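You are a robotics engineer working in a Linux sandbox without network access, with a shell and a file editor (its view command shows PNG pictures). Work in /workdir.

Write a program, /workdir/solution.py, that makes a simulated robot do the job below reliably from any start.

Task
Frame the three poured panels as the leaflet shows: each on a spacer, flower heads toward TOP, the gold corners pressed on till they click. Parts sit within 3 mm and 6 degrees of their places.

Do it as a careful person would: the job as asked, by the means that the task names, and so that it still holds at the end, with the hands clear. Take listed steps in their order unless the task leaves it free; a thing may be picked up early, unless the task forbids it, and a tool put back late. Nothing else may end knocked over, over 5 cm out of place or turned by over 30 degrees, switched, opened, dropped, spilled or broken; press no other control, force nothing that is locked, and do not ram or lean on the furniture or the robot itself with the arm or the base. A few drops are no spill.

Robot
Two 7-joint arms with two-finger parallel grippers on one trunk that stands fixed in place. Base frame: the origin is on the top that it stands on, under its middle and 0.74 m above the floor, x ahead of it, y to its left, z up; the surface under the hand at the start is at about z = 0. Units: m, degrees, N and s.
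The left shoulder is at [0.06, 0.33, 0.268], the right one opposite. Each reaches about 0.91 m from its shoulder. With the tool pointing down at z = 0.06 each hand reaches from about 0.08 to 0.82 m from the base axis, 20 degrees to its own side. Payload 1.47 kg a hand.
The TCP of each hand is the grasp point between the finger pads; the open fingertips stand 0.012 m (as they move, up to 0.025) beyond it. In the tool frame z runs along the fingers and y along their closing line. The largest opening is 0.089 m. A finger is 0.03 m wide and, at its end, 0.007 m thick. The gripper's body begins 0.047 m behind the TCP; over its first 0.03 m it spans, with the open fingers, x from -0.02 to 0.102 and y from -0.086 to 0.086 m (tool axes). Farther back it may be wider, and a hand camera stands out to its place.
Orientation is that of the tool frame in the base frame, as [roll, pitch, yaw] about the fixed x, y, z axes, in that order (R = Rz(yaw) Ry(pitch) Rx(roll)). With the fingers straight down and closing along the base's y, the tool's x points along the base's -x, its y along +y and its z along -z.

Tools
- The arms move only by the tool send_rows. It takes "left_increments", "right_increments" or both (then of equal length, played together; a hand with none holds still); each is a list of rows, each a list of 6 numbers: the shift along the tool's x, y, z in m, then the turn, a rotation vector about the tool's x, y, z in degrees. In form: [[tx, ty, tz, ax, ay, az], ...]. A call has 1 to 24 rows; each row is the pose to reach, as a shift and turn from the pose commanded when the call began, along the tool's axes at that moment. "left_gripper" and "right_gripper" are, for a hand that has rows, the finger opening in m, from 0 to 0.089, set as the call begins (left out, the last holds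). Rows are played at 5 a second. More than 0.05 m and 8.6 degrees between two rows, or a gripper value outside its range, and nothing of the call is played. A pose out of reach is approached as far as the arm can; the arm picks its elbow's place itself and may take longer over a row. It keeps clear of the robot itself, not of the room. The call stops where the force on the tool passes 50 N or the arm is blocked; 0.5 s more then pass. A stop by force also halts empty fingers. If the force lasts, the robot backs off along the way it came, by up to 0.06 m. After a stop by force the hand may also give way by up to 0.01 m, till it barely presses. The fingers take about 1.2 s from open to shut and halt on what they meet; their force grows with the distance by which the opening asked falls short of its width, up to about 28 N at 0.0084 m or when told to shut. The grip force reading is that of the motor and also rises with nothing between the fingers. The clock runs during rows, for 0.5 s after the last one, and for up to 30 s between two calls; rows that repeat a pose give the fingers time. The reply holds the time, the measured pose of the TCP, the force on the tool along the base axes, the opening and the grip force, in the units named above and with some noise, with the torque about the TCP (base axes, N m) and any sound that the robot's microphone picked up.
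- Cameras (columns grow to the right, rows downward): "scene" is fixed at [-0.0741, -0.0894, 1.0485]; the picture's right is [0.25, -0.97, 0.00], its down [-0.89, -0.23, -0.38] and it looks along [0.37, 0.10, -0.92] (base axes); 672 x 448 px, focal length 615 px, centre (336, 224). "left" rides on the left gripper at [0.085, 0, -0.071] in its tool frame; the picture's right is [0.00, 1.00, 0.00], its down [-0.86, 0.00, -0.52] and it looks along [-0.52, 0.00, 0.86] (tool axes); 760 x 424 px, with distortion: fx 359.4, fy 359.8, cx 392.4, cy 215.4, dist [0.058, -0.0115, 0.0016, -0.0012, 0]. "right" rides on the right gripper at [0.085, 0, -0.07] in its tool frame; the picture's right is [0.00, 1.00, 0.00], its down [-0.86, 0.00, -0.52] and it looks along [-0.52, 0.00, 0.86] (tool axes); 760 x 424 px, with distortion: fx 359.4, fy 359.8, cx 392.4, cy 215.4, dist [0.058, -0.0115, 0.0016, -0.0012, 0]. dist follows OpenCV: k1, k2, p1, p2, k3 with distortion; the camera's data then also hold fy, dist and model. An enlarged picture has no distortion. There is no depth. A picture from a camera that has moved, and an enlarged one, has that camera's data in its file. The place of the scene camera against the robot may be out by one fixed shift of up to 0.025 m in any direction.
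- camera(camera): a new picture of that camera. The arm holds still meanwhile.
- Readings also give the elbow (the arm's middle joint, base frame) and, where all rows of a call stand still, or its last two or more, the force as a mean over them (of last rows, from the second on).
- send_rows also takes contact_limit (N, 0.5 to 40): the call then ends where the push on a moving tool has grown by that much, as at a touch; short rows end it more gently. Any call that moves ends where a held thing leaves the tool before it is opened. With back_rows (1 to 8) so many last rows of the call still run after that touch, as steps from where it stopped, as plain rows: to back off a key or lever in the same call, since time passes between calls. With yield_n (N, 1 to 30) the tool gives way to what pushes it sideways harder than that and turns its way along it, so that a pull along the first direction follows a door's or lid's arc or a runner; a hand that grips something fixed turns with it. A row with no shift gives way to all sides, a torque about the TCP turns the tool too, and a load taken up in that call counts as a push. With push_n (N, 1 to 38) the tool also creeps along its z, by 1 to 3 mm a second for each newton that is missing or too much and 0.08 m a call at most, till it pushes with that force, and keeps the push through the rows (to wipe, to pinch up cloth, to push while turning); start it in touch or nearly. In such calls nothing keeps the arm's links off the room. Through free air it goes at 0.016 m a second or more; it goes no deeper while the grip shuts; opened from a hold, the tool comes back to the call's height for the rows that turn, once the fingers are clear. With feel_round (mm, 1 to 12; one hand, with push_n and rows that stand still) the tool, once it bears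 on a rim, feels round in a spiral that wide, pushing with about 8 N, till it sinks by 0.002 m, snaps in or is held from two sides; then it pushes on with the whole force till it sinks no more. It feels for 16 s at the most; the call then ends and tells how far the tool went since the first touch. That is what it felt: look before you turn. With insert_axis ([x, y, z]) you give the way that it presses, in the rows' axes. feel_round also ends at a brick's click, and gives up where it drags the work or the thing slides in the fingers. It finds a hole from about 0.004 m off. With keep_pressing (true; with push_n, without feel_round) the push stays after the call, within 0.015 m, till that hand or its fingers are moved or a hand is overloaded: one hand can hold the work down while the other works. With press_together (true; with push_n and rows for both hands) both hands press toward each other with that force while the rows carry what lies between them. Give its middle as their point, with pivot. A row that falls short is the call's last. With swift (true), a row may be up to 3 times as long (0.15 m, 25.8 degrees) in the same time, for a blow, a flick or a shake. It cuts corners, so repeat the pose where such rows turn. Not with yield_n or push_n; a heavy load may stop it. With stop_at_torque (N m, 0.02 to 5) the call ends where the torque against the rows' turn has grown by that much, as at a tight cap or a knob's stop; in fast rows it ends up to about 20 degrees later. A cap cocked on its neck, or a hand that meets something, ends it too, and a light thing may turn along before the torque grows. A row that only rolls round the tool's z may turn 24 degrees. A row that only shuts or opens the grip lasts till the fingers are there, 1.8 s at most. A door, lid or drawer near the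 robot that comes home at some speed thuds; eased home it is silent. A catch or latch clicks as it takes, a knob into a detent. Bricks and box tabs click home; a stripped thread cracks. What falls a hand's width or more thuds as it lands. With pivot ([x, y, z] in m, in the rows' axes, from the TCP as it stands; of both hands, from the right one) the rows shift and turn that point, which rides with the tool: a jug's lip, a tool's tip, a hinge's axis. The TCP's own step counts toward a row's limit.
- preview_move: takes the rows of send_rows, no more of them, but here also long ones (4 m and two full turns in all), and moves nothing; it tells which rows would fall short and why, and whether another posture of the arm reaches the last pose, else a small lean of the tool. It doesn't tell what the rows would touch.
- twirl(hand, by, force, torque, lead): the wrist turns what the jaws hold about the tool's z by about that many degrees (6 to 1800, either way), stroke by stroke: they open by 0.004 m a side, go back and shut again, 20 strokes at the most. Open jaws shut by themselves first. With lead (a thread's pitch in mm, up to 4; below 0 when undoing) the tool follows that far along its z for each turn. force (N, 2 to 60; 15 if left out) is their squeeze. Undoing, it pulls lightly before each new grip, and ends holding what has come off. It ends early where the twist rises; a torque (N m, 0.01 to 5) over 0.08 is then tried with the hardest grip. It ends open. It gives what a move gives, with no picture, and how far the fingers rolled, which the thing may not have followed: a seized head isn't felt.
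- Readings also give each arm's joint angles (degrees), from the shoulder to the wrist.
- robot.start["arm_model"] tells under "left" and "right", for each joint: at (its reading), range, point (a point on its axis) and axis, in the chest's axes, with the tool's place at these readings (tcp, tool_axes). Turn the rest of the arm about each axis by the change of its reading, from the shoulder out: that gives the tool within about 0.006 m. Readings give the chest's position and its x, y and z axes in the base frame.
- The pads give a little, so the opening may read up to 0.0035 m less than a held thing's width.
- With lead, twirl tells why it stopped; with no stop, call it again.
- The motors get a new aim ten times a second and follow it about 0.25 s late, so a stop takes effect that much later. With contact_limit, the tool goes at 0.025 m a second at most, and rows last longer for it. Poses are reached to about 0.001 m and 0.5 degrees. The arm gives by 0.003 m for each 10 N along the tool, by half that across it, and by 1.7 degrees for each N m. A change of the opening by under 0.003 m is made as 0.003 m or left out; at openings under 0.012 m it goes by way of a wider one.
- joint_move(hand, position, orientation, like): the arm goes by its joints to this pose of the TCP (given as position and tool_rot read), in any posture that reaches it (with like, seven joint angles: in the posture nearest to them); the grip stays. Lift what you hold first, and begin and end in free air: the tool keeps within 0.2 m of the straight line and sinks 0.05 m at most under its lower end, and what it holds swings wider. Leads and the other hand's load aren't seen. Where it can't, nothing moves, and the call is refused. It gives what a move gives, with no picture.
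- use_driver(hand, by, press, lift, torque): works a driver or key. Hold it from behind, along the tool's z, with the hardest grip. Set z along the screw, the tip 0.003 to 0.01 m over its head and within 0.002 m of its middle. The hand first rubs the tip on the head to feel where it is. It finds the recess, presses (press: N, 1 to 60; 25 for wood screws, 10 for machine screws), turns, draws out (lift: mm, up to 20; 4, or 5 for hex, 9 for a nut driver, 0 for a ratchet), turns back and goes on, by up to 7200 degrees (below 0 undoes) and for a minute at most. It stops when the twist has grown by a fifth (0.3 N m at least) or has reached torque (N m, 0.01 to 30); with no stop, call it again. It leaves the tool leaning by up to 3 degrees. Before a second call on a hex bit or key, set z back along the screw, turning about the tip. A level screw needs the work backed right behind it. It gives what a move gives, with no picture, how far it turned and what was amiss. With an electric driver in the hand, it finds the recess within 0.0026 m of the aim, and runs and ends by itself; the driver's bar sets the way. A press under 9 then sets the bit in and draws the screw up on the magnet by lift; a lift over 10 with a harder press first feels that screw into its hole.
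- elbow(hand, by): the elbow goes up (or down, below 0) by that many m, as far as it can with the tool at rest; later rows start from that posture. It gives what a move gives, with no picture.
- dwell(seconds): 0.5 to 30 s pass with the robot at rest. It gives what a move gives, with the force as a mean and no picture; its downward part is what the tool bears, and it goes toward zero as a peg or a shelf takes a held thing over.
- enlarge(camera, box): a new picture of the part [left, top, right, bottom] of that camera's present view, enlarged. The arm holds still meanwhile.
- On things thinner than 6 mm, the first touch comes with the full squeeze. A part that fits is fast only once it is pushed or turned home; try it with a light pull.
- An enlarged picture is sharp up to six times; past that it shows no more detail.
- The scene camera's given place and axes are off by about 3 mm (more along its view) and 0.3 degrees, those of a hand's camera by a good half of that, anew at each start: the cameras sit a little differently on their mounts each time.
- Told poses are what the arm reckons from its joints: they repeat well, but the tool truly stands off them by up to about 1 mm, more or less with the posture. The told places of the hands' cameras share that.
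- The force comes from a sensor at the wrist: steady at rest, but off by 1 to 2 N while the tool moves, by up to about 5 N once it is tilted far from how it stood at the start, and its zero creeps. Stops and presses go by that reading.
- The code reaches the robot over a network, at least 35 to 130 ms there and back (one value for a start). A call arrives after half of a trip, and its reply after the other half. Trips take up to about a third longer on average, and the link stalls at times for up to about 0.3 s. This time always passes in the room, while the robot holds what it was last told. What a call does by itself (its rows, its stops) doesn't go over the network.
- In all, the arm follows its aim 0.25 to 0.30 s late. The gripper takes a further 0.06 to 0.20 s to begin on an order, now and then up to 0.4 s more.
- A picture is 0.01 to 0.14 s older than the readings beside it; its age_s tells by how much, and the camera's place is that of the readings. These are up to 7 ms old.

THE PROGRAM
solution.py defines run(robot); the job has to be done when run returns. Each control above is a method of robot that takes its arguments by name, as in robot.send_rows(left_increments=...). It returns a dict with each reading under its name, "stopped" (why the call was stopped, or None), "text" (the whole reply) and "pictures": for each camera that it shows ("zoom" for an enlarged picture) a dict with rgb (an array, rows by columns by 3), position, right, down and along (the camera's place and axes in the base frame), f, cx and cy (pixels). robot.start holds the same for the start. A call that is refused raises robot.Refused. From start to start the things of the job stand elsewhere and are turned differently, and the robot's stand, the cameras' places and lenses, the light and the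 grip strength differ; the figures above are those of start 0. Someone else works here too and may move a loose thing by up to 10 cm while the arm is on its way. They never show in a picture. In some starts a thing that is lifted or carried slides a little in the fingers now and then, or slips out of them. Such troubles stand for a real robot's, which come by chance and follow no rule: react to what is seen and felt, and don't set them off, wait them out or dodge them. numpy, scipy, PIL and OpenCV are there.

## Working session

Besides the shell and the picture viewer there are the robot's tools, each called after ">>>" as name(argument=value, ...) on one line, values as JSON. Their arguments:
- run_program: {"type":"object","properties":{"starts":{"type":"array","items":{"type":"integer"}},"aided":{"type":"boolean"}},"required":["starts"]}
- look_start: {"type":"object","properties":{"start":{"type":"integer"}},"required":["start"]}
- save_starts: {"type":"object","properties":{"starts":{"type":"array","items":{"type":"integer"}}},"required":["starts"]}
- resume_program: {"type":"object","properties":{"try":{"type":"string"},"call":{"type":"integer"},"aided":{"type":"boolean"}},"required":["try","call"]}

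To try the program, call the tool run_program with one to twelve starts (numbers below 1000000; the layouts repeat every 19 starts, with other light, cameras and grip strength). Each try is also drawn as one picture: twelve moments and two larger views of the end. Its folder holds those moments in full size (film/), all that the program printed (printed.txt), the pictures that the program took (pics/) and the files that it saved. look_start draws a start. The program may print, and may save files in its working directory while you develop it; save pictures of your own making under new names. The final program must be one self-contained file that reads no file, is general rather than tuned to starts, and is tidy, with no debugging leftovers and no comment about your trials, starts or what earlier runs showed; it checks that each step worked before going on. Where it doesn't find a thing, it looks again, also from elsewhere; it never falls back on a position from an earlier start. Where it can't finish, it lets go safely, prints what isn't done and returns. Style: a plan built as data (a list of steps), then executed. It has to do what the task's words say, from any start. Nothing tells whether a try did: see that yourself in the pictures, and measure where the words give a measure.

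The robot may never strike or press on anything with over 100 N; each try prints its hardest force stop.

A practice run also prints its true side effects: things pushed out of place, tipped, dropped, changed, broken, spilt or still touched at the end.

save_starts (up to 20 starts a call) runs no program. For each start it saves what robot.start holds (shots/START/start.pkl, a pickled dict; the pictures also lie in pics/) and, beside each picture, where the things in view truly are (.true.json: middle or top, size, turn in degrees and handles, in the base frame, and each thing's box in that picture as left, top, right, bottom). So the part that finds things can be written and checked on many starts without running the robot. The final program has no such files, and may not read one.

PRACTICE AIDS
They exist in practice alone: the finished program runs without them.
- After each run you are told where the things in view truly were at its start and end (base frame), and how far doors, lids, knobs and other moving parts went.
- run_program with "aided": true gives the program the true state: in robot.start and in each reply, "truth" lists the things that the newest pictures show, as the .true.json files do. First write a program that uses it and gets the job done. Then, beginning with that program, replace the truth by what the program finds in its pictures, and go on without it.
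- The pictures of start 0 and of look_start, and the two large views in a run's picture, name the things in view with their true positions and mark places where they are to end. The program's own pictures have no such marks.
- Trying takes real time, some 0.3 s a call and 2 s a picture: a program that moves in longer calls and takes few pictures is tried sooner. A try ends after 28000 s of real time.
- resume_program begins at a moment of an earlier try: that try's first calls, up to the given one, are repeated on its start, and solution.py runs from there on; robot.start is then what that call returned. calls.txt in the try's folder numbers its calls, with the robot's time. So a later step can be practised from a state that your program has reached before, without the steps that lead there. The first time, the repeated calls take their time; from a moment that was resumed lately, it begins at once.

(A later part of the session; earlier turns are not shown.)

```bash
cd /workdir && ls && ls runs | tail -5 && wc -l src/*.py dev/* && cat src/10_head.py src/20_geom.py
```

```text
dev
pics
runs
shots
solution.py
src
start0
view
013_start13
014_start13
015_start13
016_start13
017_start0
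   72 src/10_head.py
   81 src/20_geom.py
  197 src/30_view.py
  195 src/40_find.py
  188 src/50_hand.py
  414 src/60_job.py
   30 dev/base.py
    7 dev/build.sh
   44 dev/col.py
   38 dev/lib.py
   16 dev/mont.py
   57 dev/mot.py
   34 dev/pegfit.py
    3 dev/show.sh
   25 dev/t1.py
   36 dev/t2.py
   18 dev/t3.py
   21 dev/t4.py
   11 dev/t5.py
   10 dev/t6.py
   75 dev/tail.py
    7 dev/util.py
   24 dev/x1.py
   27 dev/x2.py
 1630 total
"""Frames the triptych as its leaflet shows.

Lengths are in metres and angles in degrees. A pose is a 4x4 matrix. A stance is
the tool's [x, y, z, heading, lean]: at heading 0 the hand camera is on the robot's
side of the fingers, and a positive lean raises it.
"""
from dataclasses import dataclass, replace
from itertools import product

import cv2
import numpy as np
from scipy.optimize import least_squares
from scipy.spatial.transform import Rotation


# ------------------------------------------------------------------ the kit

@dataclass(frozen=True, eq=False)
class Kind:
    """A kind of part. Its own frame has x along it and the origin amid its underside."""
    name: str
    size: tuple
    tint: str         # the colour map that shows it
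    seat: float       # height of its underside when it is home
    entry: float      # height of its underside when it meets what guides it
    bite: float       # how far the fingertips reach down its sides
    hold: float = 0   # how far from its middle it is taken, so that the camera sees an end
    aside: float = 0  # how far beside its place it hovers, so that the camera sees its pegs


BOARD_SIZE = (0.274, 0.216, 0.012)
PEG_TOP, PEG_RADIUS = 0.023, 0.003
EDGE_X, EDGE_Y, PITCH = 0.124, 0.0955, 0.071
FRAME_TOP = 0.046
TOP_MARK = ((-0.016, 0.016), (0.067, 0.083), (0,))
SIGNS = list(product((-1, 1), repeat=2))
PEGS = np.array([(i * x, j * y) for i, j in SIGNS for x, y in
                 ((EDGE_X, EDGE_Y), (0.0803, EDGE_Y), (EDGE_X, 0.0552), (PITCH, 0.040))]
                + [(0, -0.040), (0, 0.040)])
TRAY_FLOOR = 0.004

SPACER = Kind("spacer", (0.112, 0.034, 0.014), "warm", 0.012, PEG_TOP, 0.010)
BLUE, TEAL, PURPLE = PANELS = [
    Kind(f"{tint} panel", (0.140, 0.055, 0.016), tint, 0.020, 0.026, 0.011)
    for tint in ("blue", "teal", "purple")]
CORNER = Kind("corner", (0.024, 0.024, 0.034), "gold", 0.012, PEG_TOP, 0.019)
INVERTED = replace(CORNER)
LYING = replace(CORNER, size=(0.034, 0.024, 0.024), bite=0.015)
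CROSSWISE = replace(LYING, size=(0.024, 0.035, 0.024))
LONG = Kind("long moulding", (0.222, 0.018, 0.024), "warm", 0.012, FRAME_TOP, 0.014, 0.040, 0.025)
SHORT = replace(LONG, name="short moulding", size=(0.165, 0.018, 0.024), hold=0.014)
KINDS = [SPACER, *PANELS, CORNER, LYING, LONG, SHORT]


@dataclass(frozen=True)
class Step:
    """One part and its place on the board, whose y points to TOP."""
    kind: Kind
    x: float
    y: float
    yaw: float


PLAN = (
    [Step(SPACER, x, 0, 90) for x in (-PITCH, 0, PITCH)]
    + [Step(BLUE, -PITCH, 0, 90), Step(TEAL, 0, 0, 90), Step(PURPLE, PITCH, 0, 90)]
    + [Step(CORNER, i * EDGE_X, j * EDGE_Y, 0) for i, j in SIGNS]
    + [Step(LONG, 0, y, 0) for y in (EDGE_Y, -EDGE_Y)]
    + [Step(SHORT, x, 0, 90) for x in (-EDGE_X, EDGE_X)]
)


# ----------------------------------------------------------------- geometry

FINGERS_DOWN = np.diag([-1.0, 1, -1, 1])
inv = np.linalg.inv
norm = np.linalg.norm


def frame(position=(0, 0, 0), yaw=0.0, pitch=0.0, roll=0.0):
    pose = np.eye(4)
    pose[:3, :3] = Rotation.from_euler("xyz", [roll, pitch, yaw], degrees=True).as_matrix()
    pose[:3, 3] = position
    return pose


def nudge(twist):
    """The pose for a shift and a rotation vector."""
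    pose = np.eye(4)
    pose[:3, :3] = cv2.Rodrigues(np.radians(twist[3:]))[0]
    pose[:3, 3] = twist[:3]
    return pose


def twist_of(pose):
    return np.r_[pose[:3, 3], Rotation.from_matrix(pose[:3, :3]).as_rotvec(degrees=True)]


def apply(pose, points):
    return np.asarray(points, float) @ pose[:3, :3].T + pose[:3, 3]


def yaw_of(pose):
    return np.degrees(np.arctan2(-pose[0, 1], pose[1, 1]))


def wrap(angle, period=360):
    return (angle + period / 2) % period - period / 2


def tool_pose(stance):
    return frame(stance[:3], stance[3], stance[4]) @ FINGERS_DOWN


def stance_of(pose):
    level = pose @ FINGERS_DOWN
    return np.r_[pose[:3, 3], yaw_of(level), np.degrees(np.arctan2(-level[2, 0], level[2, 2]))]


def box(*spans):
    return np.array(list(product(*spans)), float)


def block(size):
    """The corners of a box that stands on the origin."""
    return box((-size[0] / 2, size[0] / 2), (-size[1] / 2, size[1] / 2), (0, size[2]))


def peg(x, y):
    angles = np.linspace(0, 2 * np.pi, 16, endpoint=False)
    rings = ((PEG_RADIUS, BOARD_SIZE[2]), (PEG_RADIUS, PEG_TOP - 0.002), (0.002, PEG_TOP))
    return np.array([(x + r * np.cos(a), y + r * np.sin(a), z) for r, z in rings for a in angles])


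def fingertip(opening):
    """How far the fingertips stand beyond the TCP; they swing on links."""
    return np.sqrt(0.055 ** 2 - (opening / 2 - 0.009) ** 2) - 0.030


def finger_spans(opening):
    """Pads, knuckles and links as boxes in the tool frame."""
    tip, spans = fingertip(opening), []
    for side in (-1, 1):
        for half, inner, outer, back, front in ((0.015, 0, 0.008, 0.018, 0),
                                                (0.015, 0, 0.014, 0.040, 0.018),
                                                (0.018, 0, 0.030, 0.060, 0.040),
                                                (0.020, 0, 0.042, 0.095, 0.060)):
            spans.append(((-half, half),
                          (side * (opening / 2 + inner), side * (opening / 2 + outer)),
                          (tip - back, tip - front)))
    return spans
```

```bash
cd /workdir && cat src/30_view.py src/40_find.py
```

```text
# ----------------------------------------------------------------- pictures

def ramp(value, low, high):
    return np.clip((value - low) / (high - low), 0, 1)


def table_colour(rgb):
    """The colour of the bright, nearly grey pixels."""
    pixels = rgb[::4, ::4].reshape(-1, 3).astype(float)
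    light = pixels.mean(1)
    grey = pixels.min(1) > 0.72 * pixels.max(1)
    chosen = pixels[grey & (light >= np.percentile(light[grey], 70))]
    return np.median(chosen, 0)


def sample(image, uv):
    """Bilinear samples at pixel places given as rows by columns by 2."""
    uv = uv.astype(np.float32)
    return cv2.remap(image, uv[..., 0], uv[..., 1], cv2.INTER_LINEAR)


class View:
    """One hand camera picture with its colour maps and what hides parts of it."""

    def __init__(self, picture, told_mount, mount_fix, white, opening):
        self.told = camera_pose(picture)
        self.tool = self.told @ inv(told_mount)
        self.correct(mount_fix)
        self.focal = np.array([picture["f"], picture.get("fy", picture["f"])])
        self.centre = np.array([picture["cx"], picture["cy"]])
        self.distortion = np.array(picture.get("dist", np.zeros(5)), float)
        self.rgb = (picture["rgb"] / (255 * white / white.mean())).astype(np.float32)
        self.tints = self.colour_maps(table_colour(picture["rgb"]).mean() / 255)
        self.free = np.ones(self.rgb.shape[:2], np.float32)
        self.free = self.without([apply(self.tool, box(*s)) for s in finger_spans(opening)], 9)

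    def correct(self, mount_fix):
        self.camera = self.told @ mount_fix
        self.eye = self.camera[:3, 3]

    def colour_maps(self, level):
        smooth = cv2.GaussianBlur(self.rgb, (0, 0), 0.8)
        hue, saturation, value = cv2.split(cv2.cvtColor(smooth, cv2.COLOR_RGB2HSV))

        def band(low, high, soft):
            return ramp(hue, low - soft, low + soft) * ramp(hue, high + soft, high - soft)

        vivid = ramp(saturation, 0.22, 0.36)
        warm = band(12, 80, 6) * ramp(saturation, 0.08, 0.20)
        gold = warm * ramp(hue, 36.5, 40) * ramp(saturation + (hue - 42) * 0.014, 0.42, 0.54)
        dark = ramp(value / level, 0.62, 0.48) * ramp(saturation, 0.35, 0.22)
        return {"warm": warm, "gold": gold, "dark": dark,
                "teal": band(165, 204, 4) * vivid, "blue": band(209, 243, 4) * vivid,
                "purple": band(247, 300, 4) * vivid, "light": value / np.float32(level),
                "white": ramp(value / level, 0.55, 0.8) * ramp(saturation, 0.13, 0.08)}

    def project(self, points):
        local = (points - self.eye) @ self.camera[:3, :3]
        flat = local[..., :2] / np.maximum(local[..., 2:], 0.01)
        x, y = flat[..., 0], flat[..., 1]
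        k1, k2, p1, p2, k3 = self.distortion
        r2 = np.minimum(x * x + y * y, 2.5)
        gain = 1 + r2 * (k1 + r2 * (k2 + r2 * k3))
        bent = np.stack([x * gain + 2 * p1 * x * y + p2 * (r2 + 2 * x * x),
                         y * gain + 2 * p2 * x * y + p1 * (r2 + 2 * y * y)], -1)
        return self.centre + self.focal * bent

    def silhouette(self, solid):
        """The indices of a convex solid's corners along its outline."""
        local = (solid - self.eye) @ self.camera[:3, :3]
        flat = local[:, :2] / np.maximum(local[:, 2:], 0.01)
        return cv2.convexHull((flat * 1000).astype(np.float32), returnPoints=False).ravel()

    def without(self, solids, margin):
        """The mask of free pixels, less those that the solids cover."""
        covered = np.zeros(self.free.shape, np.uint8)
        for solid in solids:
            ring = solid[self.silhouette(solid)]
            border = np.linspace(ring, np.roll(ring, -1, 0), 8, endpoint=False, axis=1)
            pixels = self.project(border.reshape(-1, 3)).clip(-5000, 5000)
            cv2.fillPoly(covered, [pixels.round().astype(np.int32)], 1)
        return self.free * (1 - cv2.dilate(covered, np.ones((margin, margin), np.uint8)))

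    def mean(self, tint, points):
        """The mean of a colour map over those of the points that are in sight."""
        uv = self.project(points)[None]
        seen = sample(self.free, uv)
        return float((sample(self.tints[tint], uv) * seen).sum() / max(seen.sum(), 1))

    def sees(self, points):
        """The share of the points that are in sight."""
        return float(sample(self.free, self.project(points)[None]).mean())


def camera_pose(picture):
    pose = np.eye(4)
    axes = np.column_stack([picture["right"], picture["down"], picture["along"]])
    pose[:3, :3] = Rotation.from_matrix(axes).as_matrix()
    pose[:3, 3] = picture["position"]
    return pose


@dataclass
class Edges:
    """Points on a model's outline, and where the picture shows them."""
    points: np.ndarray
    normals: np.ndarray
    pixels: np.ndarray
    weights: np.ndarray

    def errors(self, view, pose):
        return ((view.project(apply(pose, self.points)) - self.pixels) * self.normals).sum(1)


def outline(view, solid, pose, spacing):
    """Points along a convex solid's outline, with their outward normals in the picture."""
    ring = solid[view.silhouette(apply(pose, solid))]
    ends = np.roll(ring, -1, 0)
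    lengths = norm(view.project(apply(pose, ends)) - view.project(apply(pose, ring)), axis=1)
    reach = np.r_[0, np.cumsum(np.minimum(lengths, 1500))]
    along = np.arange(spacing / 2, reach[-1], spacing)
    edge = np.searchsorted(reach, along, "right") - 1
    share = (along - reach[edge]) / (reach[edge + 1] - reach[edge])
    points = ring[edge] + (ends - ring)[edge] * share[:, None]
    here = view.project(apply(pose, points))
    tangents = view.project(apply(pose, points + (ends - ring)[edge] * 1e-3)) - here
    tangents /= norm(tangents, axis=1, keepdims=True) + 1e-12
    return points, tangents[:, ::-1] * (1, -1)


def find_edges(view, shapes, pose, reach, free):
    """Looks across each outline for where its colour ends.

    A shape is (convex solid, colour map, weight). The colour maps lead from afar;
    within a reach of 3 pixels the sharpest change of colour settles the place.
    """
    found = []
    offsets = np.arange(-reach - 4, reach + 4.1, 0.5)
    middle = offsets[8:-8]
    for solid, tint, weight in shapes:
        points, normals = outline(view, solid, pose, 4)
        if not len(points):
            continue
        here = view.project(apply(pose, points))
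        lines = here[:, None] + normals[:, None] * offsets[:, None]
        aside = normals[:, None, ::-1] * (1, -1)
        inside = cv2.blur(sample(view.tints[tint], lines), (7, 1))
        clear = cv2.erode(sample(free, lines), np.ones((1, 15), np.uint8))[:, 8:-8] > 0.99
        drop = (inside[:, 3:-13] - inside[:, 13:-3]) * clear
        score = drop
        if reach <= 3:
            colour = sum(sample(view.rgb, lines + k * aside) for k in (-1, 0, 1))
            score = norm(colour[:, 7:-9] - colour[:, 9:-7], axis=2) * (drop > 0.2)
        score = score * np.exp(-0.3 * (middle / reach) ** 2 * (reach > 3))
        rows, best = np.arange(len(points)), score.argmax(1).clip(1, len(middle) - 2)
        before, peak, after = (score[rows, best + k] for k in (-1, 0, 1))
        shift = 0.25 * (before - after) / np.minimum(before - 2 * peak + after, -1e-6)
        seen = clear[:, len(middle) // 2]
        good = (drop[rows, best] > 0.25) & (peak >= np.maximum(before, after))
        place = here + normals * (middle[best] + shift.clip(-0.25, 0.25))[:, None]
        found.append([a[seen] for a in (points, normals, place, weight * good)])
    return Edges(*(np.concatenate(column) for column in zip(*found)))


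@dataclass
class Fit:
    pose: np.ndarray
    edges: Edges
    count: int    # outline points that lie on an edge in the picture
    share: float  # their share of those in sight


def fit(view, shapes, pose, slack, reaches=(24, 14, 8, 5, 3, 3), hidden=()):
    """Lays a model's outline on the picture.

    slack tells how far it may well be off along and about its own axes.
    """
    free = view.without(hidden, 5) if len(hidden) else view.free
    slack = np.array(slack, float)
    loose = np.diag(slack)[:, slack > 0]
    guess = np.zeros(loose.shape[1])
    for reach in reaches:
        edges = find_edges(view, shapes, pose @ nudge(loose @ guess), reach, free)
        for _ in range(4):
            errors = edges.errors(view, pose @ nudge(loose @ guess))
            slopes = np.column_stack([
                (edges.errors(view, pose @ nudge(loose @ (guess + 0.01 * unit))) - errors) / 0.01
                for unit in np.eye(len(guess))])
            weights = 0.5 * edges.weights / (1 + (errors / (0.25 * reach)) ** 2)
            weighted = slopes.T * weights
            guess -= np.linalg.solve(weighted @ slopes + np.eye(len(guess)),
                                     weighted @ errors + guess)
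    pose = pose @ nudge(loose @ guess)
    count = int(((np.abs(edges.errors(view, pose)) < 1.5) & (edges.weights > 0)).sum())
    return Fit(pose, edges, count, count / max(len(edges.weights), 1))


# ------------------------------------------------------------ finding things

CELL = 0.002
GRID = np.stack(np.meshgrid(np.arange(0.05, 0.62, CELL), np.arange(-0.90, 0.72, CELL),
                            indexing="ij"), -1)


def overhead(views, tints, heights):
    """Where things of these colours stand, as a map over GRID, and where that is known.

    A cell counts only as far as the colour shows above it at every height,
    which takes the perspective out.
    """
    total, weights = np.zeros((2, *GRID.shape[:2]), np.float32)
    for view in views:
        colour = np.max([view.tints[tint] for tint in tints], 0)
        places = [view.project(np.dstack([GRID, np.full(total.shape, z)])) for z in heights]
        steepness = 1 / (1 + ((GRID - view.eye[:2]) ** 2).sum(2) / view.eye[2] ** 2)
        weight = steepness ** 6 * np.min([sample(view.free, uv) for uv in places], 0)
        total += weight * np.min([sample(colour, uv) for uv in places], 0)
        weights += weight
    return total / (weights + 1e-9), weights > 1e-4


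def cover(points):
    """The cells of GRID within the points' hull."""
    cells = (np.asarray(points)[:, :2] - GRID[0, 0]) / CELL
    hull = cv2.convexHull((cells[:, ::-1] * 16).astype(np.int32))
    return cv2.fillConvexPoly(np.zeros(GRID.shape[:2], np.uint8), hull, 1, shift=4) > 0


def stencil(size, yaw, rim=0.005):
    """A kernel that scores a rectangle's inside against a rim on each of its sides."""
    reach = int((np.hypot(*size[:2]) / 2 + 2 * rim) / CELL)
    x, y = np.mgrid[-reach:reach + 1, -reach:reach + 1] * CELL
    cos, sin = np.cos(np.radians(yaw)), np.sin(np.radians(yaw))
    along, across = x * cos + y * sin, y * cos - x * sin

    def patch(middle, half):
        area = (ramp(half[0] - np.abs(along - middle[0]), -CELL / 2, CELL / 2)
                * ramp(half[1] - np.abs(across - middle[1]), -CELL / 2, CELL / 2))
        return area / area.sum()

    a, b, out = size[0] / 2, size[1] / 2, CELL + rim / 2
    rims = sum(patch((s * (a + out), 0), (rim / 2, b)) + patch((0, s * (b + out)), (a, rim / 2))
               for s in (-1, 1))
    return (patch((0, 0), (a, b)) - rims / 4).astype(np.float32)


def rectangles(ground, size, least):
    """Places where a rectangle of this size lies on the map, as (score, x, y, yaw)."""
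    if ground.max() < least:
        return []
    left, top, width, height = cv2.boundingRect((ground >= least).astype(np.uint8))
    window = np.s_[max(top - 8, 0):top + height + 8, max(left - 8, 0):left + width + 8]
    yaws = np.linspace(0, 180, int(18 + 300 * size[0]), endpoint=False)
    scores = np.array([cv2.filter2D(ground[window], -1, stencil(size, yaw),
                                    borderType=cv2.BORDER_CONSTANT) for yaw in yaws])
    best = scores.max(0)
    peaks = np.argwhere((best >= least) & (best == cv2.dilate(best, np.ones((7, 7)))))
    return [(best[i, j], *GRID[window][i, j], yaws[scores[:, i, j].argmax()]) for i, j in peaks]


@dataclass(eq=False)
class Part:
    kind: Kind
    pose: np.ndarray

    @property
    def solid(self):
        return apply(self.pose, block(self.kind.size))

    def distance(self, other):
        return norm(self.pose[:2, 3] - other.pose[:2, 3])

    def gap(self, points):
        """How far the nearest of the points stays outside it."""
        half = np.array(self.kind.size) / 2
        return (np.abs(apply(inv(self.pose), points) - (0, 0, half[2])) - half).max(1).min()


def disc(width):
    return cv2.getStructuringElement(cv2.MORPH_ELLIPSE, (int(width / CELL) | 1,) * 2)


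def without_cloth(views):
    """The cells that aren't part of something gold-coloured and far larger than a corner."""
    gold, _ = overhead(views, ["gold"], (0.010,))
    _, labels, stats, _ = cv2.connectedComponentsWithStats((gold > 0.4).astype(np.uint8))
    large = 1 + np.flatnonzero(stats[1:, cv2.CC_STAT_AREA] * CELL ** 2 > 0.008)
    cloth = cv2.dilate(np.isin(labels, large).astype(np.uint8), disc(0.024))
    return cv2.morphologyEx(cloth, cv2.MORPH_CLOSE, disc(0.05)) == 0


def find_parts(views, kinds, known=()):
    """The loose parts in these pictures, the surest first. Known parts are left out."""
    taken = np.zeros(GRID.shape[:2], np.uint8)
    for part in known:
        taken |= cover(part.solid) & (part.kind not in PANELS)
    allowed = without_cloth(views) & (cv2.dilate(taken, disc(0.006)) == 0)
    found = []
    for kind in kinds:
        ground, _ = overhead(views, [kind.tint], (0.005, min(kind.size[2], 0.024) - 0.002))
        if kind in PANELS:
            ground = cv2.morphologyEx(ground, cv2.MORPH_CLOSE, disc(0.026))
        else:
            ground *= allowed
        found += [(score, Part(kind, frame((x, y, TRAY_FLOOR), yaw)))
                  for score, x, y, yaw in rectangles(ground, kind.size, 0.6)]
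    parts = []
    for _, part in sorted(found, key=lambda item: -item[0]):
        cells = cover(part.solid)
        if part.kind in PANELS or taken[cells].mean() < 0.3:
            parts.append(part)
            taken |= cells & (part.kind not in PANELS)
    return parts


def find_board(views, last=None):
    """The board's pose, with y toward the word TOP; None if it isn't in sight.

    Once parts may hide the word, the last pose tells which way round it lies.
    """
    tints = ["dark"] if last is None else ["dark", "warm"] + [panel.tint for panel in PANELS]
    ground, _ = overhead(views, tints, (BOARD_SIZE[2],))
    found = rectangles(ground, BOARD_SIZE, 0.65)
    if not found:
        return None
    _, x, y, yaw = max(found)
    poses = [frame((x, y, 0), yaw + turn) for turn in (0, 180)]
    if last is None:
        return min(poses, key=lambda pose: ground[cover(apply(pose, box(*TOP_MARK)))].mean())
    return max(poses, key=lambda pose: pose[:3, 0] @ last[:3, 0])


def shape_of(kind):
    return [(block(kind.size), kind.tint, 1)]


PEG_SHAPES = [(peg(*place), "warm", 1) for place in PEGS]
BOARD_SHAPES = PEG_SHAPES + [(block(BOARD_SIZE), "dark", 0.25)]


def fit_board(view, pose, hidden=(), slack=(0.003, 0.003, 0, 0, 0, 0.5)):
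    """Fits the board, or gives None. The pegs lead, since shadows blur the outline from afar."""
    pegs = fit(view, PEG_SHAPES, pose, slack, (12, 8, 5, 3), hidden)
    if len(pegs.edges.weights) >= 10 and pegs.share < 0.5:
        return None
    return fit(view, BOARD_SHAPES, pegs.pose, slack, (3, 3), hidden)


def fit_held(view, load):
    """Fits the part between the fingers, which may have slid along the pads."""
    slack = (0.001, 0.0005, 0.002, 0, 0, 0.3) if load.kind is CORNER else (0.003, 0.0005, 0.003, 0, 2, 0.3)
    return fit(view, shape_of(load.kind), view.tool @ load.pose, slack)


def settle(view, part):
    """Fits a part seen from straight above. A corner is tried in each way of lying."""
    guesses = [part]
    if part.kind.name == CORNER.name:
        guesses = [Part(kind, part.pose @ frame(yaw=yaw))
                   for kind, yaw in ((CORNER, 0), (LYING, 0), (LYING, 90))]
    fits = [fit(view, shape_of(guess.kind), guess.pose, (0.005, 0.005, 0, 0, 0, 8), (10, 7, 5, 3, 3))
            for guess in guesses]
    best = int(np.argmax([found.share for found in fits]))
    part = Part(guesses[best].kind, fits[best].pose)
    if part.kind in PANELS and crown(view, part) < 0:
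        part.pose = part.pose @ frame(yaw=180)
    if part.kind is CORNER and hollow(view, part.pose @ frame((0, 0, CORNER.size[2]))) > 0.6:
        part.kind = INVERTED
    return part, [found.share for found in fits]


def crown(view, panel):
    """How far along the panel the white crown of its flower lies."""
    along, across = np.meshgrid(np.linspace(-0.066, 0.066, 67), np.linspace(-0.025, 0.025, 26))
    face = np.dstack([along, across, np.full(along.shape, panel.kind.size[2])])
    uv = view.project(apply(panel.pose, face))
    white = sample(view.rgb, uv).min(2) * sample(view.free, uv)
    sheen = white[[0, 1, -2, -1]].mean(0)
    return along[0, (np.maximum(white - sheen, 0) ** 2).mean(0).argmax()]


def hollow(view, face):
    """How much darker a corner's face is in its middle; the face's pose has z as its normal."""
    angles = np.linspace(0, 2 * np.pi, 24, endpoint=False)
    circle = np.c_[np.cos(angles), np.sin(angles), 0 * angles]

    def darkness(middle):
        spot, ring = (view.mean("light", apply(face, middle + r * circle)) for r in (0.0015, 0.0055))
        return 1 - spot / max(ring, 0.01)

    offsets = np.arange(-0.004, 0.0041, 0.001)
    return max(darkness(middle) for middle in box(offsets, offsets, (0,)))
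```

```bash
cd /workdir && cat src/50_hand.py dev/tail.py dev/build.sh dev/show.sh dev/lib.py
```

```text
# -------------------------------------------------------------------- hands

WIDE_OPEN = 0.089
CARRY_HEIGHT = 0.11
# With the elbow up: how far the tool is from the shoulder, and joints 2, 4 and 6 for that.
POSTURES = np.array([(0.18, -65, 178, 66), (0.27, -33, 164, 49), (0.36, -14, 149, 45),
                     (0.55, 21, 106, 53), (0.64, 40, 77, 64), (0.71, 62, 39, 79)])
POSTS = np.array([(0.06, 0.33), (0.02, 0), (0.06, -0.33)])  # the robot's columns and its mast
LEAFLET_LEAN = 0.73  # the leaflet stands at the back and leans away by this much
BODY = np.vstack([box((-0.02, 0.04), (-0.06, 0.06), (-0.047,)), box((0.11,), (-0.03, 0.03), (-0.055,)),
                  box((-0.015, 0.015), (-0.03, 0.03), (0.025,))])


class Trouble(Exception):
    """Something went amiss, and the step has to be begun anew."""


def route(start, goal):
    """The stances to a goal: up first, down last, and long ways and turns made in the open."""
    leave, arrive = start.copy(), goal.copy()
    leave[2], arrive[2] = max(start[2], CARRY_HEIGHT), max(goal[2], CARRY_HEIGHT)
    if abs(start[3] - goal[3]) < 30 and norm(start[:2] - goal[:2]) < 0.15:
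        return [leave, arrive, goal]
    turn_from, turn_to = leave.copy(), arrive.copy()
    for stance in (turn_from, turn_to):
        stance[0], stance[4] = np.clip(stance[0], 0.30, 0.35), 0
    return [leave, turn_from, turn_to, arrive, goal]


class Hand:
    """One arm with its gripper and camera."""

    def __init__(self, robot, side):
        self.robot, self.side = robot, side
        self.sign = 1 if side == "left" else -1
        self.shoulder = np.array([0.06, 0.33 * self.sign])
        self.read(robot.start)
        self.aim = self.pose
        self.mount = inv(self.pose) @ camera_pose(robot.start["pictures"][side])
        self.mount_fix = np.eye(4)
        self.white = None
        self.load = None    # the part that it holds, placed in the tool frame
        self.origin = None  # the stance at which it took that part
        self.failed = []    # stances that didn't work

    def read(self, reply):
        roll, pitch, yaw = reply[f"{self.side}_tool_rot"]
        self.pose = frame(reply[f"{self.side}_position"], yaw, pitch, roll)
        self.wrist = reply[f"{self.side}_joint angles"][6]
        self.opening = reply[f"{self.side}_grip_width"]
        self.force = np.array(reply[f"{self.side}_ft_force"])
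        self.torque = np.array(reply[f"{self.side}_torque"])
        self.stopped, self.text = reply.get("stopped"), reply.get("text", "")

    def outward(self, stance):
        """The heading at which the wrist is amid its range."""
        x, y = stance[:2] - self.shoulder
        return 180 + np.degrees(np.arctan2(y, x))

    def unwound(self, stance, near=None):
        """The same stance, with the heading that the wrist gets to it by."""
        stance = np.array(stance, float)
        near = self.outward(stance) if near is None else near
        stance[3] = near + wrap(stance[3] - near)
        return stance

    @property
    def stance(self):
        stance = stance_of(self.aim)
        return self.unwound(stance, self.outward(stance) + self.sign * self.wrist)

    def in_steps(self, stances, shift, turn):
        steps, last = [], self.stance
        for stance in stances:
            change = stance - last
            count = int(np.ceil(max(norm(change[:3]) / shift, norm(change[3:]) / turn) - 1e-3))
            steps += [last + change * (k + 1) / count for k in range(count)]
            last = stance
        return steps or [last]

    def rows(self, stances):
        rows, last = [], np.zeros(3)
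        for stance in stances:
            twist = twist_of(inv(self.aim) @ tool_pose(stance))
            other_way = twist[3:] * (1 - 360 / max(norm(twist[3:]), 1e-9))
            last = min(twist[3:], other_way, key=lambda turn: norm(turn - last))
            rows.append([*map(float, twist[:3]), *map(float, last)])
        return {f"{self.side}_increments": rows}

    def preview(self, stances):
        return self.robot.preview_move(**self.rows(stances))["text"]

    def can_stand(self, stance):
        """Whether any posture of the arm reaches the stance."""
        text = self.preview([self.unwound(stance)])
        return "fall short" not in text or "another posture" in text

    def send(self, steps, opening=None, **options):
        if opening is not None:
            options[f"{self.side}_gripper"] = float(opening)
        self.read(self.robot.send_rows(**self.rows(steps), **options))
        goal = tool_pose(steps[-1])
        error = twist_of(inv(goal) @ self.pose)
        arrived = not self.stopped and norm(error[:3]) < 0.005 and norm(error[3:]) < 2.5
        self.aim = goal @ nudge(error / 2) if arrived else self.pose
        return arrived

    def move(self, stances, shift=0.04, **options):
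        """Goes through the stances; False if it was stopped or fell short."""
        steps = self.in_steps(stances, shift, 8)
        steps.append(steps[-1])
        return all(self.send(steps[k:k + 24], **options) for k in range(0, len(steps), 24))

    def go(self, stance, **options):
        """Goes straight to a stance nearby."""
        return self.move([self.unwound(stance, self.stance[3])], **options)

    def swing(self, stance):
        """Goes to a stance by the joints, which keeps the arm from winding itself up."""
        outward, pose = self.outward(stance), tool_pose(stance)
        reach = norm(stance[:2] - self.shoulder)
        second, fourth, sixth = (np.interp(reach, POSTURES[:, 0], p) for p in POSTURES.T[1:])
        like = [self.sign * (180 - outward), second, 0, fourth, 0, sixth,
                self.sign * (stance[3] - outward)]
        angles = Rotation.from_matrix(pose[:3, :3]).as_euler("xyz", degrees=True)
        try:
            self.read(self.robot.joint_move(hand=self.side, position=pose[:3, 3].tolist(),
                                            orientation=angles.tolist(),
                                            like=[float(angle) for angle in like]))
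        except self.robot.Refused:
            return False
        self.aim = self.pose if self.stopped else pose
        return not self.stopped

    def travel(self, stance, opening=None):
        """Goes to a stance anywhere; False if it can't be reached."""
        *way, goal = route(self.stance, self.unwound(stance))
        if self.stance[2] < CARRY_HEIGHT - 0.01 and not self.go(way[0]):
            return False
        if opening is not None and abs(opening - self.opening) > 0.003:
            self.set_opening(opening)
        for step in self.in_steps(way[1:], 0.25, 360):
            if not self.swing(self.unwound(step)) and self.stopped:
                return False
        there = norm(twist_of(inv(self.aim) @ tool_pose(way[-1])) * (100, 100, 100, 1, 1, 1)) < 1
        return there and (goal[2] >= CARRY_HEIGHT or self.go(goal))

    def trim(self, stance, tolerance=0.0004):
        """Goes to a stance nearby, and corrects until the arm reads it closely."""
        for _ in range(4):
            if not self.go(stance):
                return False
            if norm(self.pose[:2, 3] - stance[:2]) < tolerance:
                break
        return True

    def rise(self, height=CARRY_HEIGHT):
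        stance = self.stance
        stance[2] = max(stance[2], height)
        return self.go(stance)

    def set_opening(self, opening):
        self.read(self.robot.send_rows(**{f"{self.side}_increments": [[0] * 6],
                                          f"{self.side}_gripper": float(opening)}))

    def picture(self):
        return self.robot.camera(camera=self.side)["pictures"][self.side]

    def view(self, picture=None):
        return View(picture or self.picture(), self.mount, self.mount_fix, self.white, self.opening)

    def park(self):
        stance = np.array([0.26, 0.62 * self.sign, 0.22, 90 * self.sign, 0])
        return norm(self.pose[:3, 3] - stance[:3]) < 0.02 or self.travel(stance)

    def strain(self, stance):
        """How awkward a stance is: far off, cramped, at the wrist's end or near the leaflet."""
        pose = tool_pose(stance)
        reach = norm(apply(pose, (0, 0, -0.247))[:2] - self.shoulder)
        twist = abs(wrap(stance[3] - self.outward(stance)))
        body = apply(pose, BODY)
        leaflet = (body[:, 0] - LEAFLET_LEAN * body[:, 2]).max()
        post = norm(body[:, None, :2] - POSTS, axis=2).min()
        failures = sum(norm(old[:2] - stance[:2]) < 0.008 and abs(wrap(old[3] - stance[3])) < 15
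                       for old in self.failed)
        return (3 * failures + (reach / 0.6) ** 4 + 4 * ramp(reach, 0.195, 0.15) + 4 * ramp(reach, 0.68, 0.74)
                + 0.3 * (twist / 180) ** 2 + ramp(twist, 160, 178)
                + 3 * ramp(leaflet, 0.46, 0.56) + 4 * ramp(post, 0.11, 0.04))


# ---- development hooks
import pickle, time
np.set_printoptions(precision=2, suppress=True, linewidth=200)
LOG = []; TRUTH = []; ROBOT = []
def near_truth(name, xy):
    T = [t for t in TRUTH if 'size' in t and all(w in t['name'] for w in name.split()) and 'tray' not in t['name']]
    return min(T, key=lambda t: norm(np.array(t['centre'][:2]) - xy)) if T else None
def against(name, pose, size, ref):
    c = apply(pose, (0, 0, size[2] / 2)); t = near_truth(name, c[:2])
    if t is None: return ''
    d = ref[:3, :3].T @ (c - t['centre']) * 1000
    return 'err %s yaw %.0f tilt %s z %s' % (d[:2].round(1), wrap(yaw_of(pose) - t['yaw'], 90), t['tilt'], t['foot_top_z'])
def dump(view, fits, tag):
    im = (np.clip(view.rgb, 0, 1) * 255).astype(np.uint8)[:, :, ::-1].copy()
    for f in fits:
        e = f.edges; er = e.errors(view, f.pose)
        for p, w, r in zip(view.project(apply(f.pose, e.points)), e.weights, er):
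            cv2.circle(im, tuple(p.round().astype(int)), 1, (0, 255, 0) if w > 0 and abs(r) < 1.5 else (0, 0, 255), -1)
    cv2.imwrite('d%03d_%s.jpg' % (len(LOG), tag), im)
def mm(t): return np.r_[t[:3] * 1000, t[3:]].round(1)
def note(tag, hand, *a):
    p = lambda *x: print('%3d/%d %s %-6s' % (CALLS[0], len(LOG), hand.side[0].upper(), tag), *x)
    if tag == 'calib': p(mm(a[0][:6]), np.array([f.share for f in a[1]]))
    elif tag == 'survey': p(a[0].board[:2, 3].round(3), round(yaw_of(a[0].board)), ' '.join('%s(%d,%d,%d)' % (q.kind.name[:3] + 'L' * (q.kind is LYING), *(q.pose[:2, 3] * 1000), yaw_of(q.pose)) for q in a[0].loose))
    elif tag == 'sight':
        k = a[1].kind
        p(k.name + ' L' * (k is LYING) + ' INV' * (k is INVERTED), (a[1].pose[:2, 3] * 1000).round(), np.array(a[2]), against(k.name, a[1].pose, k.size, hand.pose),
          'hollow %.2f' % hollow(a[0], a[1].pose @ frame((0, 0, .034))) if k in (CORNER, INVERTED) else 'crown %.3f' % crown(a[0], a[1]) if k in PANELS else '')
    elif tag == 'grip': p('%.1f' % (hand.opening * 1000))
    elif tag == 'hover':
        view, held, board, before, old = a
        p(hand.load.kind.name[:6], mm(twist_of(inv(view.tool @ before) @ held.pose))[[0, 1, 2, 4, 5]], held.count, '%.2f' % held.share, against(hand.load.kind.name, held.pose, hand.load.kind.size, hand.pose).split(' z ')[0], '| board', *((mm(twist_of(inv(old) @ board.pose))[[0, 1, 5]], board.count, '%.2f' % board.share) if board else ('NONE',)))
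        dump(view, [held] + [board] * bool(board), tag)
    elif tag in ('down', 'press'):
        d = hand.pose[:3, :3].T @ (hand.pose[:3, 3] - a[0][:3])
        p((d * 1000).round(1), 'F', hand.force.round(0), *[l for l in hand.text.split('\n') if 'heard' in l or 'first touch' in l], (hand.stopped or '')[28:90] * (tag == 'press'))
    elif tag == 'check':
        view, found, board, error, step = a
        p(step.kind.name[:6], mm(error)[[0, 1, 5]], found.count, '%.2f' % found.share, 'board', board.count, against(step.kind.name, found.pose, step.kind.size, hand.pose)); dump(view, [found, board], tag)
    elif tag in ('set', 'bump'): p((a[0] * 1000).round(1), *a[1:])
    else: p(*a)
CALLS = [0]
class Spy:
    def __init__(s, r): s.r = r; s.start = r.start; s.Refused = r.Refused
    def __getattr__(s, n):
        f = getattr(s.r, n)
        def g(**k):
            CALLS[0] += 1
            try: r = f(**k)
            except s.r.Refused as e:
                print('    REFUSED', CALLS[0], n, k.get('hand'), np.array(k.get('position', [0])).round(2), np.array(k.get('orientation', [0])).round(), str(e)[:100]); raise
            if n == 'camera':
                TRUTH[:] = r.get('truth') or []
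                h = [h for h in HANDS if h.side == k['camera']][0]
                pic = dict(r['pictures'][k['camera']])
                LOG.append(dict(pic=pic, side=h.side, mount=h.mount, fix=h.mount_fix, white=h.white, opening=h.opening, truth=r.get('truth'), load=h.load and (h.load.kind.name, h.load.pose.copy())))
            if n == 'preview_move' and 'no clear' in r['text']: print('    preview', list(k)[0][:5], r['text'][:150].replace('\n', ' '))
            if n in ('send_rows', 'joint_move'):
                if r['stopped'] and 'as much as' not in r['stopped'] and 'feel_round' not in k: print('    STOP', CALLS[0], n, r['stopped'][:200])
                if 'heard' in r['text'] and 'feel_round' not in k: print('    HEARD', CALLS[0], [l for l in r['text'].split('\n') if 'heard' in l])
            return r
        return g
HANDS = []
_init = Hand.__init__
def _hand(s, *a): _init(s, *a); HANDS.append(s)
Hand.__init__ = _hand
_run = run
def run(robot):
    t0 = time.process_time()
    try: _run(Spy(robot))
    finally:
        for e in LOG: e['pic']['rgb'] = cv2.imencode('.png', e['pic']['rgb'])[1]
        pickle.dump(LOG, open('log.pkl', 'wb')); print('cpu %.0f calls %d pics %d' % (time.process_time() - t0, CALLS[0], len(LOG)))
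#!/bin/bash
cd /workdir; python3 - "$@" <<'P'
import glob,sys
s='\n\n'.join(open(f).read().strip('\n')+'\n' for f in sorted(glob.glob('src/*.py')))
for f in sys.argv[1:]: s+=open(f).read()
compile(s,'s','exec'); open('solution.py','w').write(s)
P
#!/bin/bash
# show.sh RUN [all]
for d in /workdir/runs/$1*; do echo "== $d"; if [ "$2" = all ]; then cut -c1-190 $d/printed.txt; else grep "TROUBLE\|GAVE\|STOP\|HEARD\|REFUSED\|bump\|grip\|preview\|Error\|Traceback\|cpu\|NONE" $d/printed.txt | cut -c1-200; fi; done
import glob,pickle,sys,time
for f in sorted(glob.glob('/workdir/src/*.py')): exec(compile(open(f).read(),f,'exec'))
np.set_printoptions(precision=2,suppress=True,linewidth=170)
def logs(pat='runs/01[01]_*'):
    for d in sorted(glob.glob('/workdir/'+pat)):
        L=pickle.load(open(d+'/log.pkl','rb'))
        for h in('left','right'):
            E=[e for e in L if e['hand']==h]
            W=np.median([table_colour(e['pic']['rgb']) for e in E if e['tag']=='survey'],0)
            M=inv(E[-1]['pose'])@camera_pose(E[-1]['pic'])
            for e in E: e['view']=View(e['pic'],M,np.eye(4),W,e['opening'])
        T={}
        for e in L:
            for t in e['truth']:
                if 'size' in t: T[(t['name'],round(t['centre'][0],2),round(t['centre'][1],2))]=t
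        yield d.split('_')[-1],L,list(T.values())
def draw(view,fits,scale=1,mask=True):
    im=(np.clip(view.rgb,0,1)*255).astype(np.uint8)[:,:,::-1].copy()
    if mask:
        c,_=cv2.findContours((view.free<.5).astype(np.uint8),cv2.RETR_LIST,cv2.CHAIN_APPROX_NONE); cv2.drawContours(im,c,-1,(255,255,0),1)
    im=cv2.resize(im,None,fx=scale,fy=scale,interpolation=cv2.INTER_CUBIC)
    for f in fits:
        e=f.edges; er=e.errors(view,f.pose)
        for p,w,r in zip(view.project(apply(f.pose,e.points)),e.weights,er):
            cv2.circle(im,tuple(((p+.5)*scale-.5).round().astype(int)),1 if scale>1 else 0,(0,255,0) if w>0 and abs(r)<1.5 else (0,0,255),-1)
    return im
def sheet(ims,cols,scale=1,out='/workdir/view/a.png'):
    H=max(i.shape[0] for i in ims);W=max(i.shape[1] for i in ims)
    ims=[cv2.copyMakeBorder(i,0,H-i.shape[0],0,W-i.shape[1],0) for i in ims]
    while len(ims)%cols: ims.append(ims[0]*0)
    cv2.imwrite(out,cv2.resize(np.vstack([np.hstack(ims[i:i+cols]) for i in range(0,len(ims),cols)]),None,fx=scale,fy=scale,interpolation=cv2.INTER_AREA))
def load(run):
    L=pickle.load(open(glob.glob('/workdir/runs/'+run+'*')[0]+'/log.pkl','rb'))
    W={e['side']:e['white'] for e in L if e['white'] is not None}
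    def view(n):
        e=L[n-1]; p=dict(e['pic']); p['rgb']=cv2.imdecode(p['rgb'],1)
        return View(p,e['mount'],e['fix'],W[e['side']],e['opening'])
    return L,view
```

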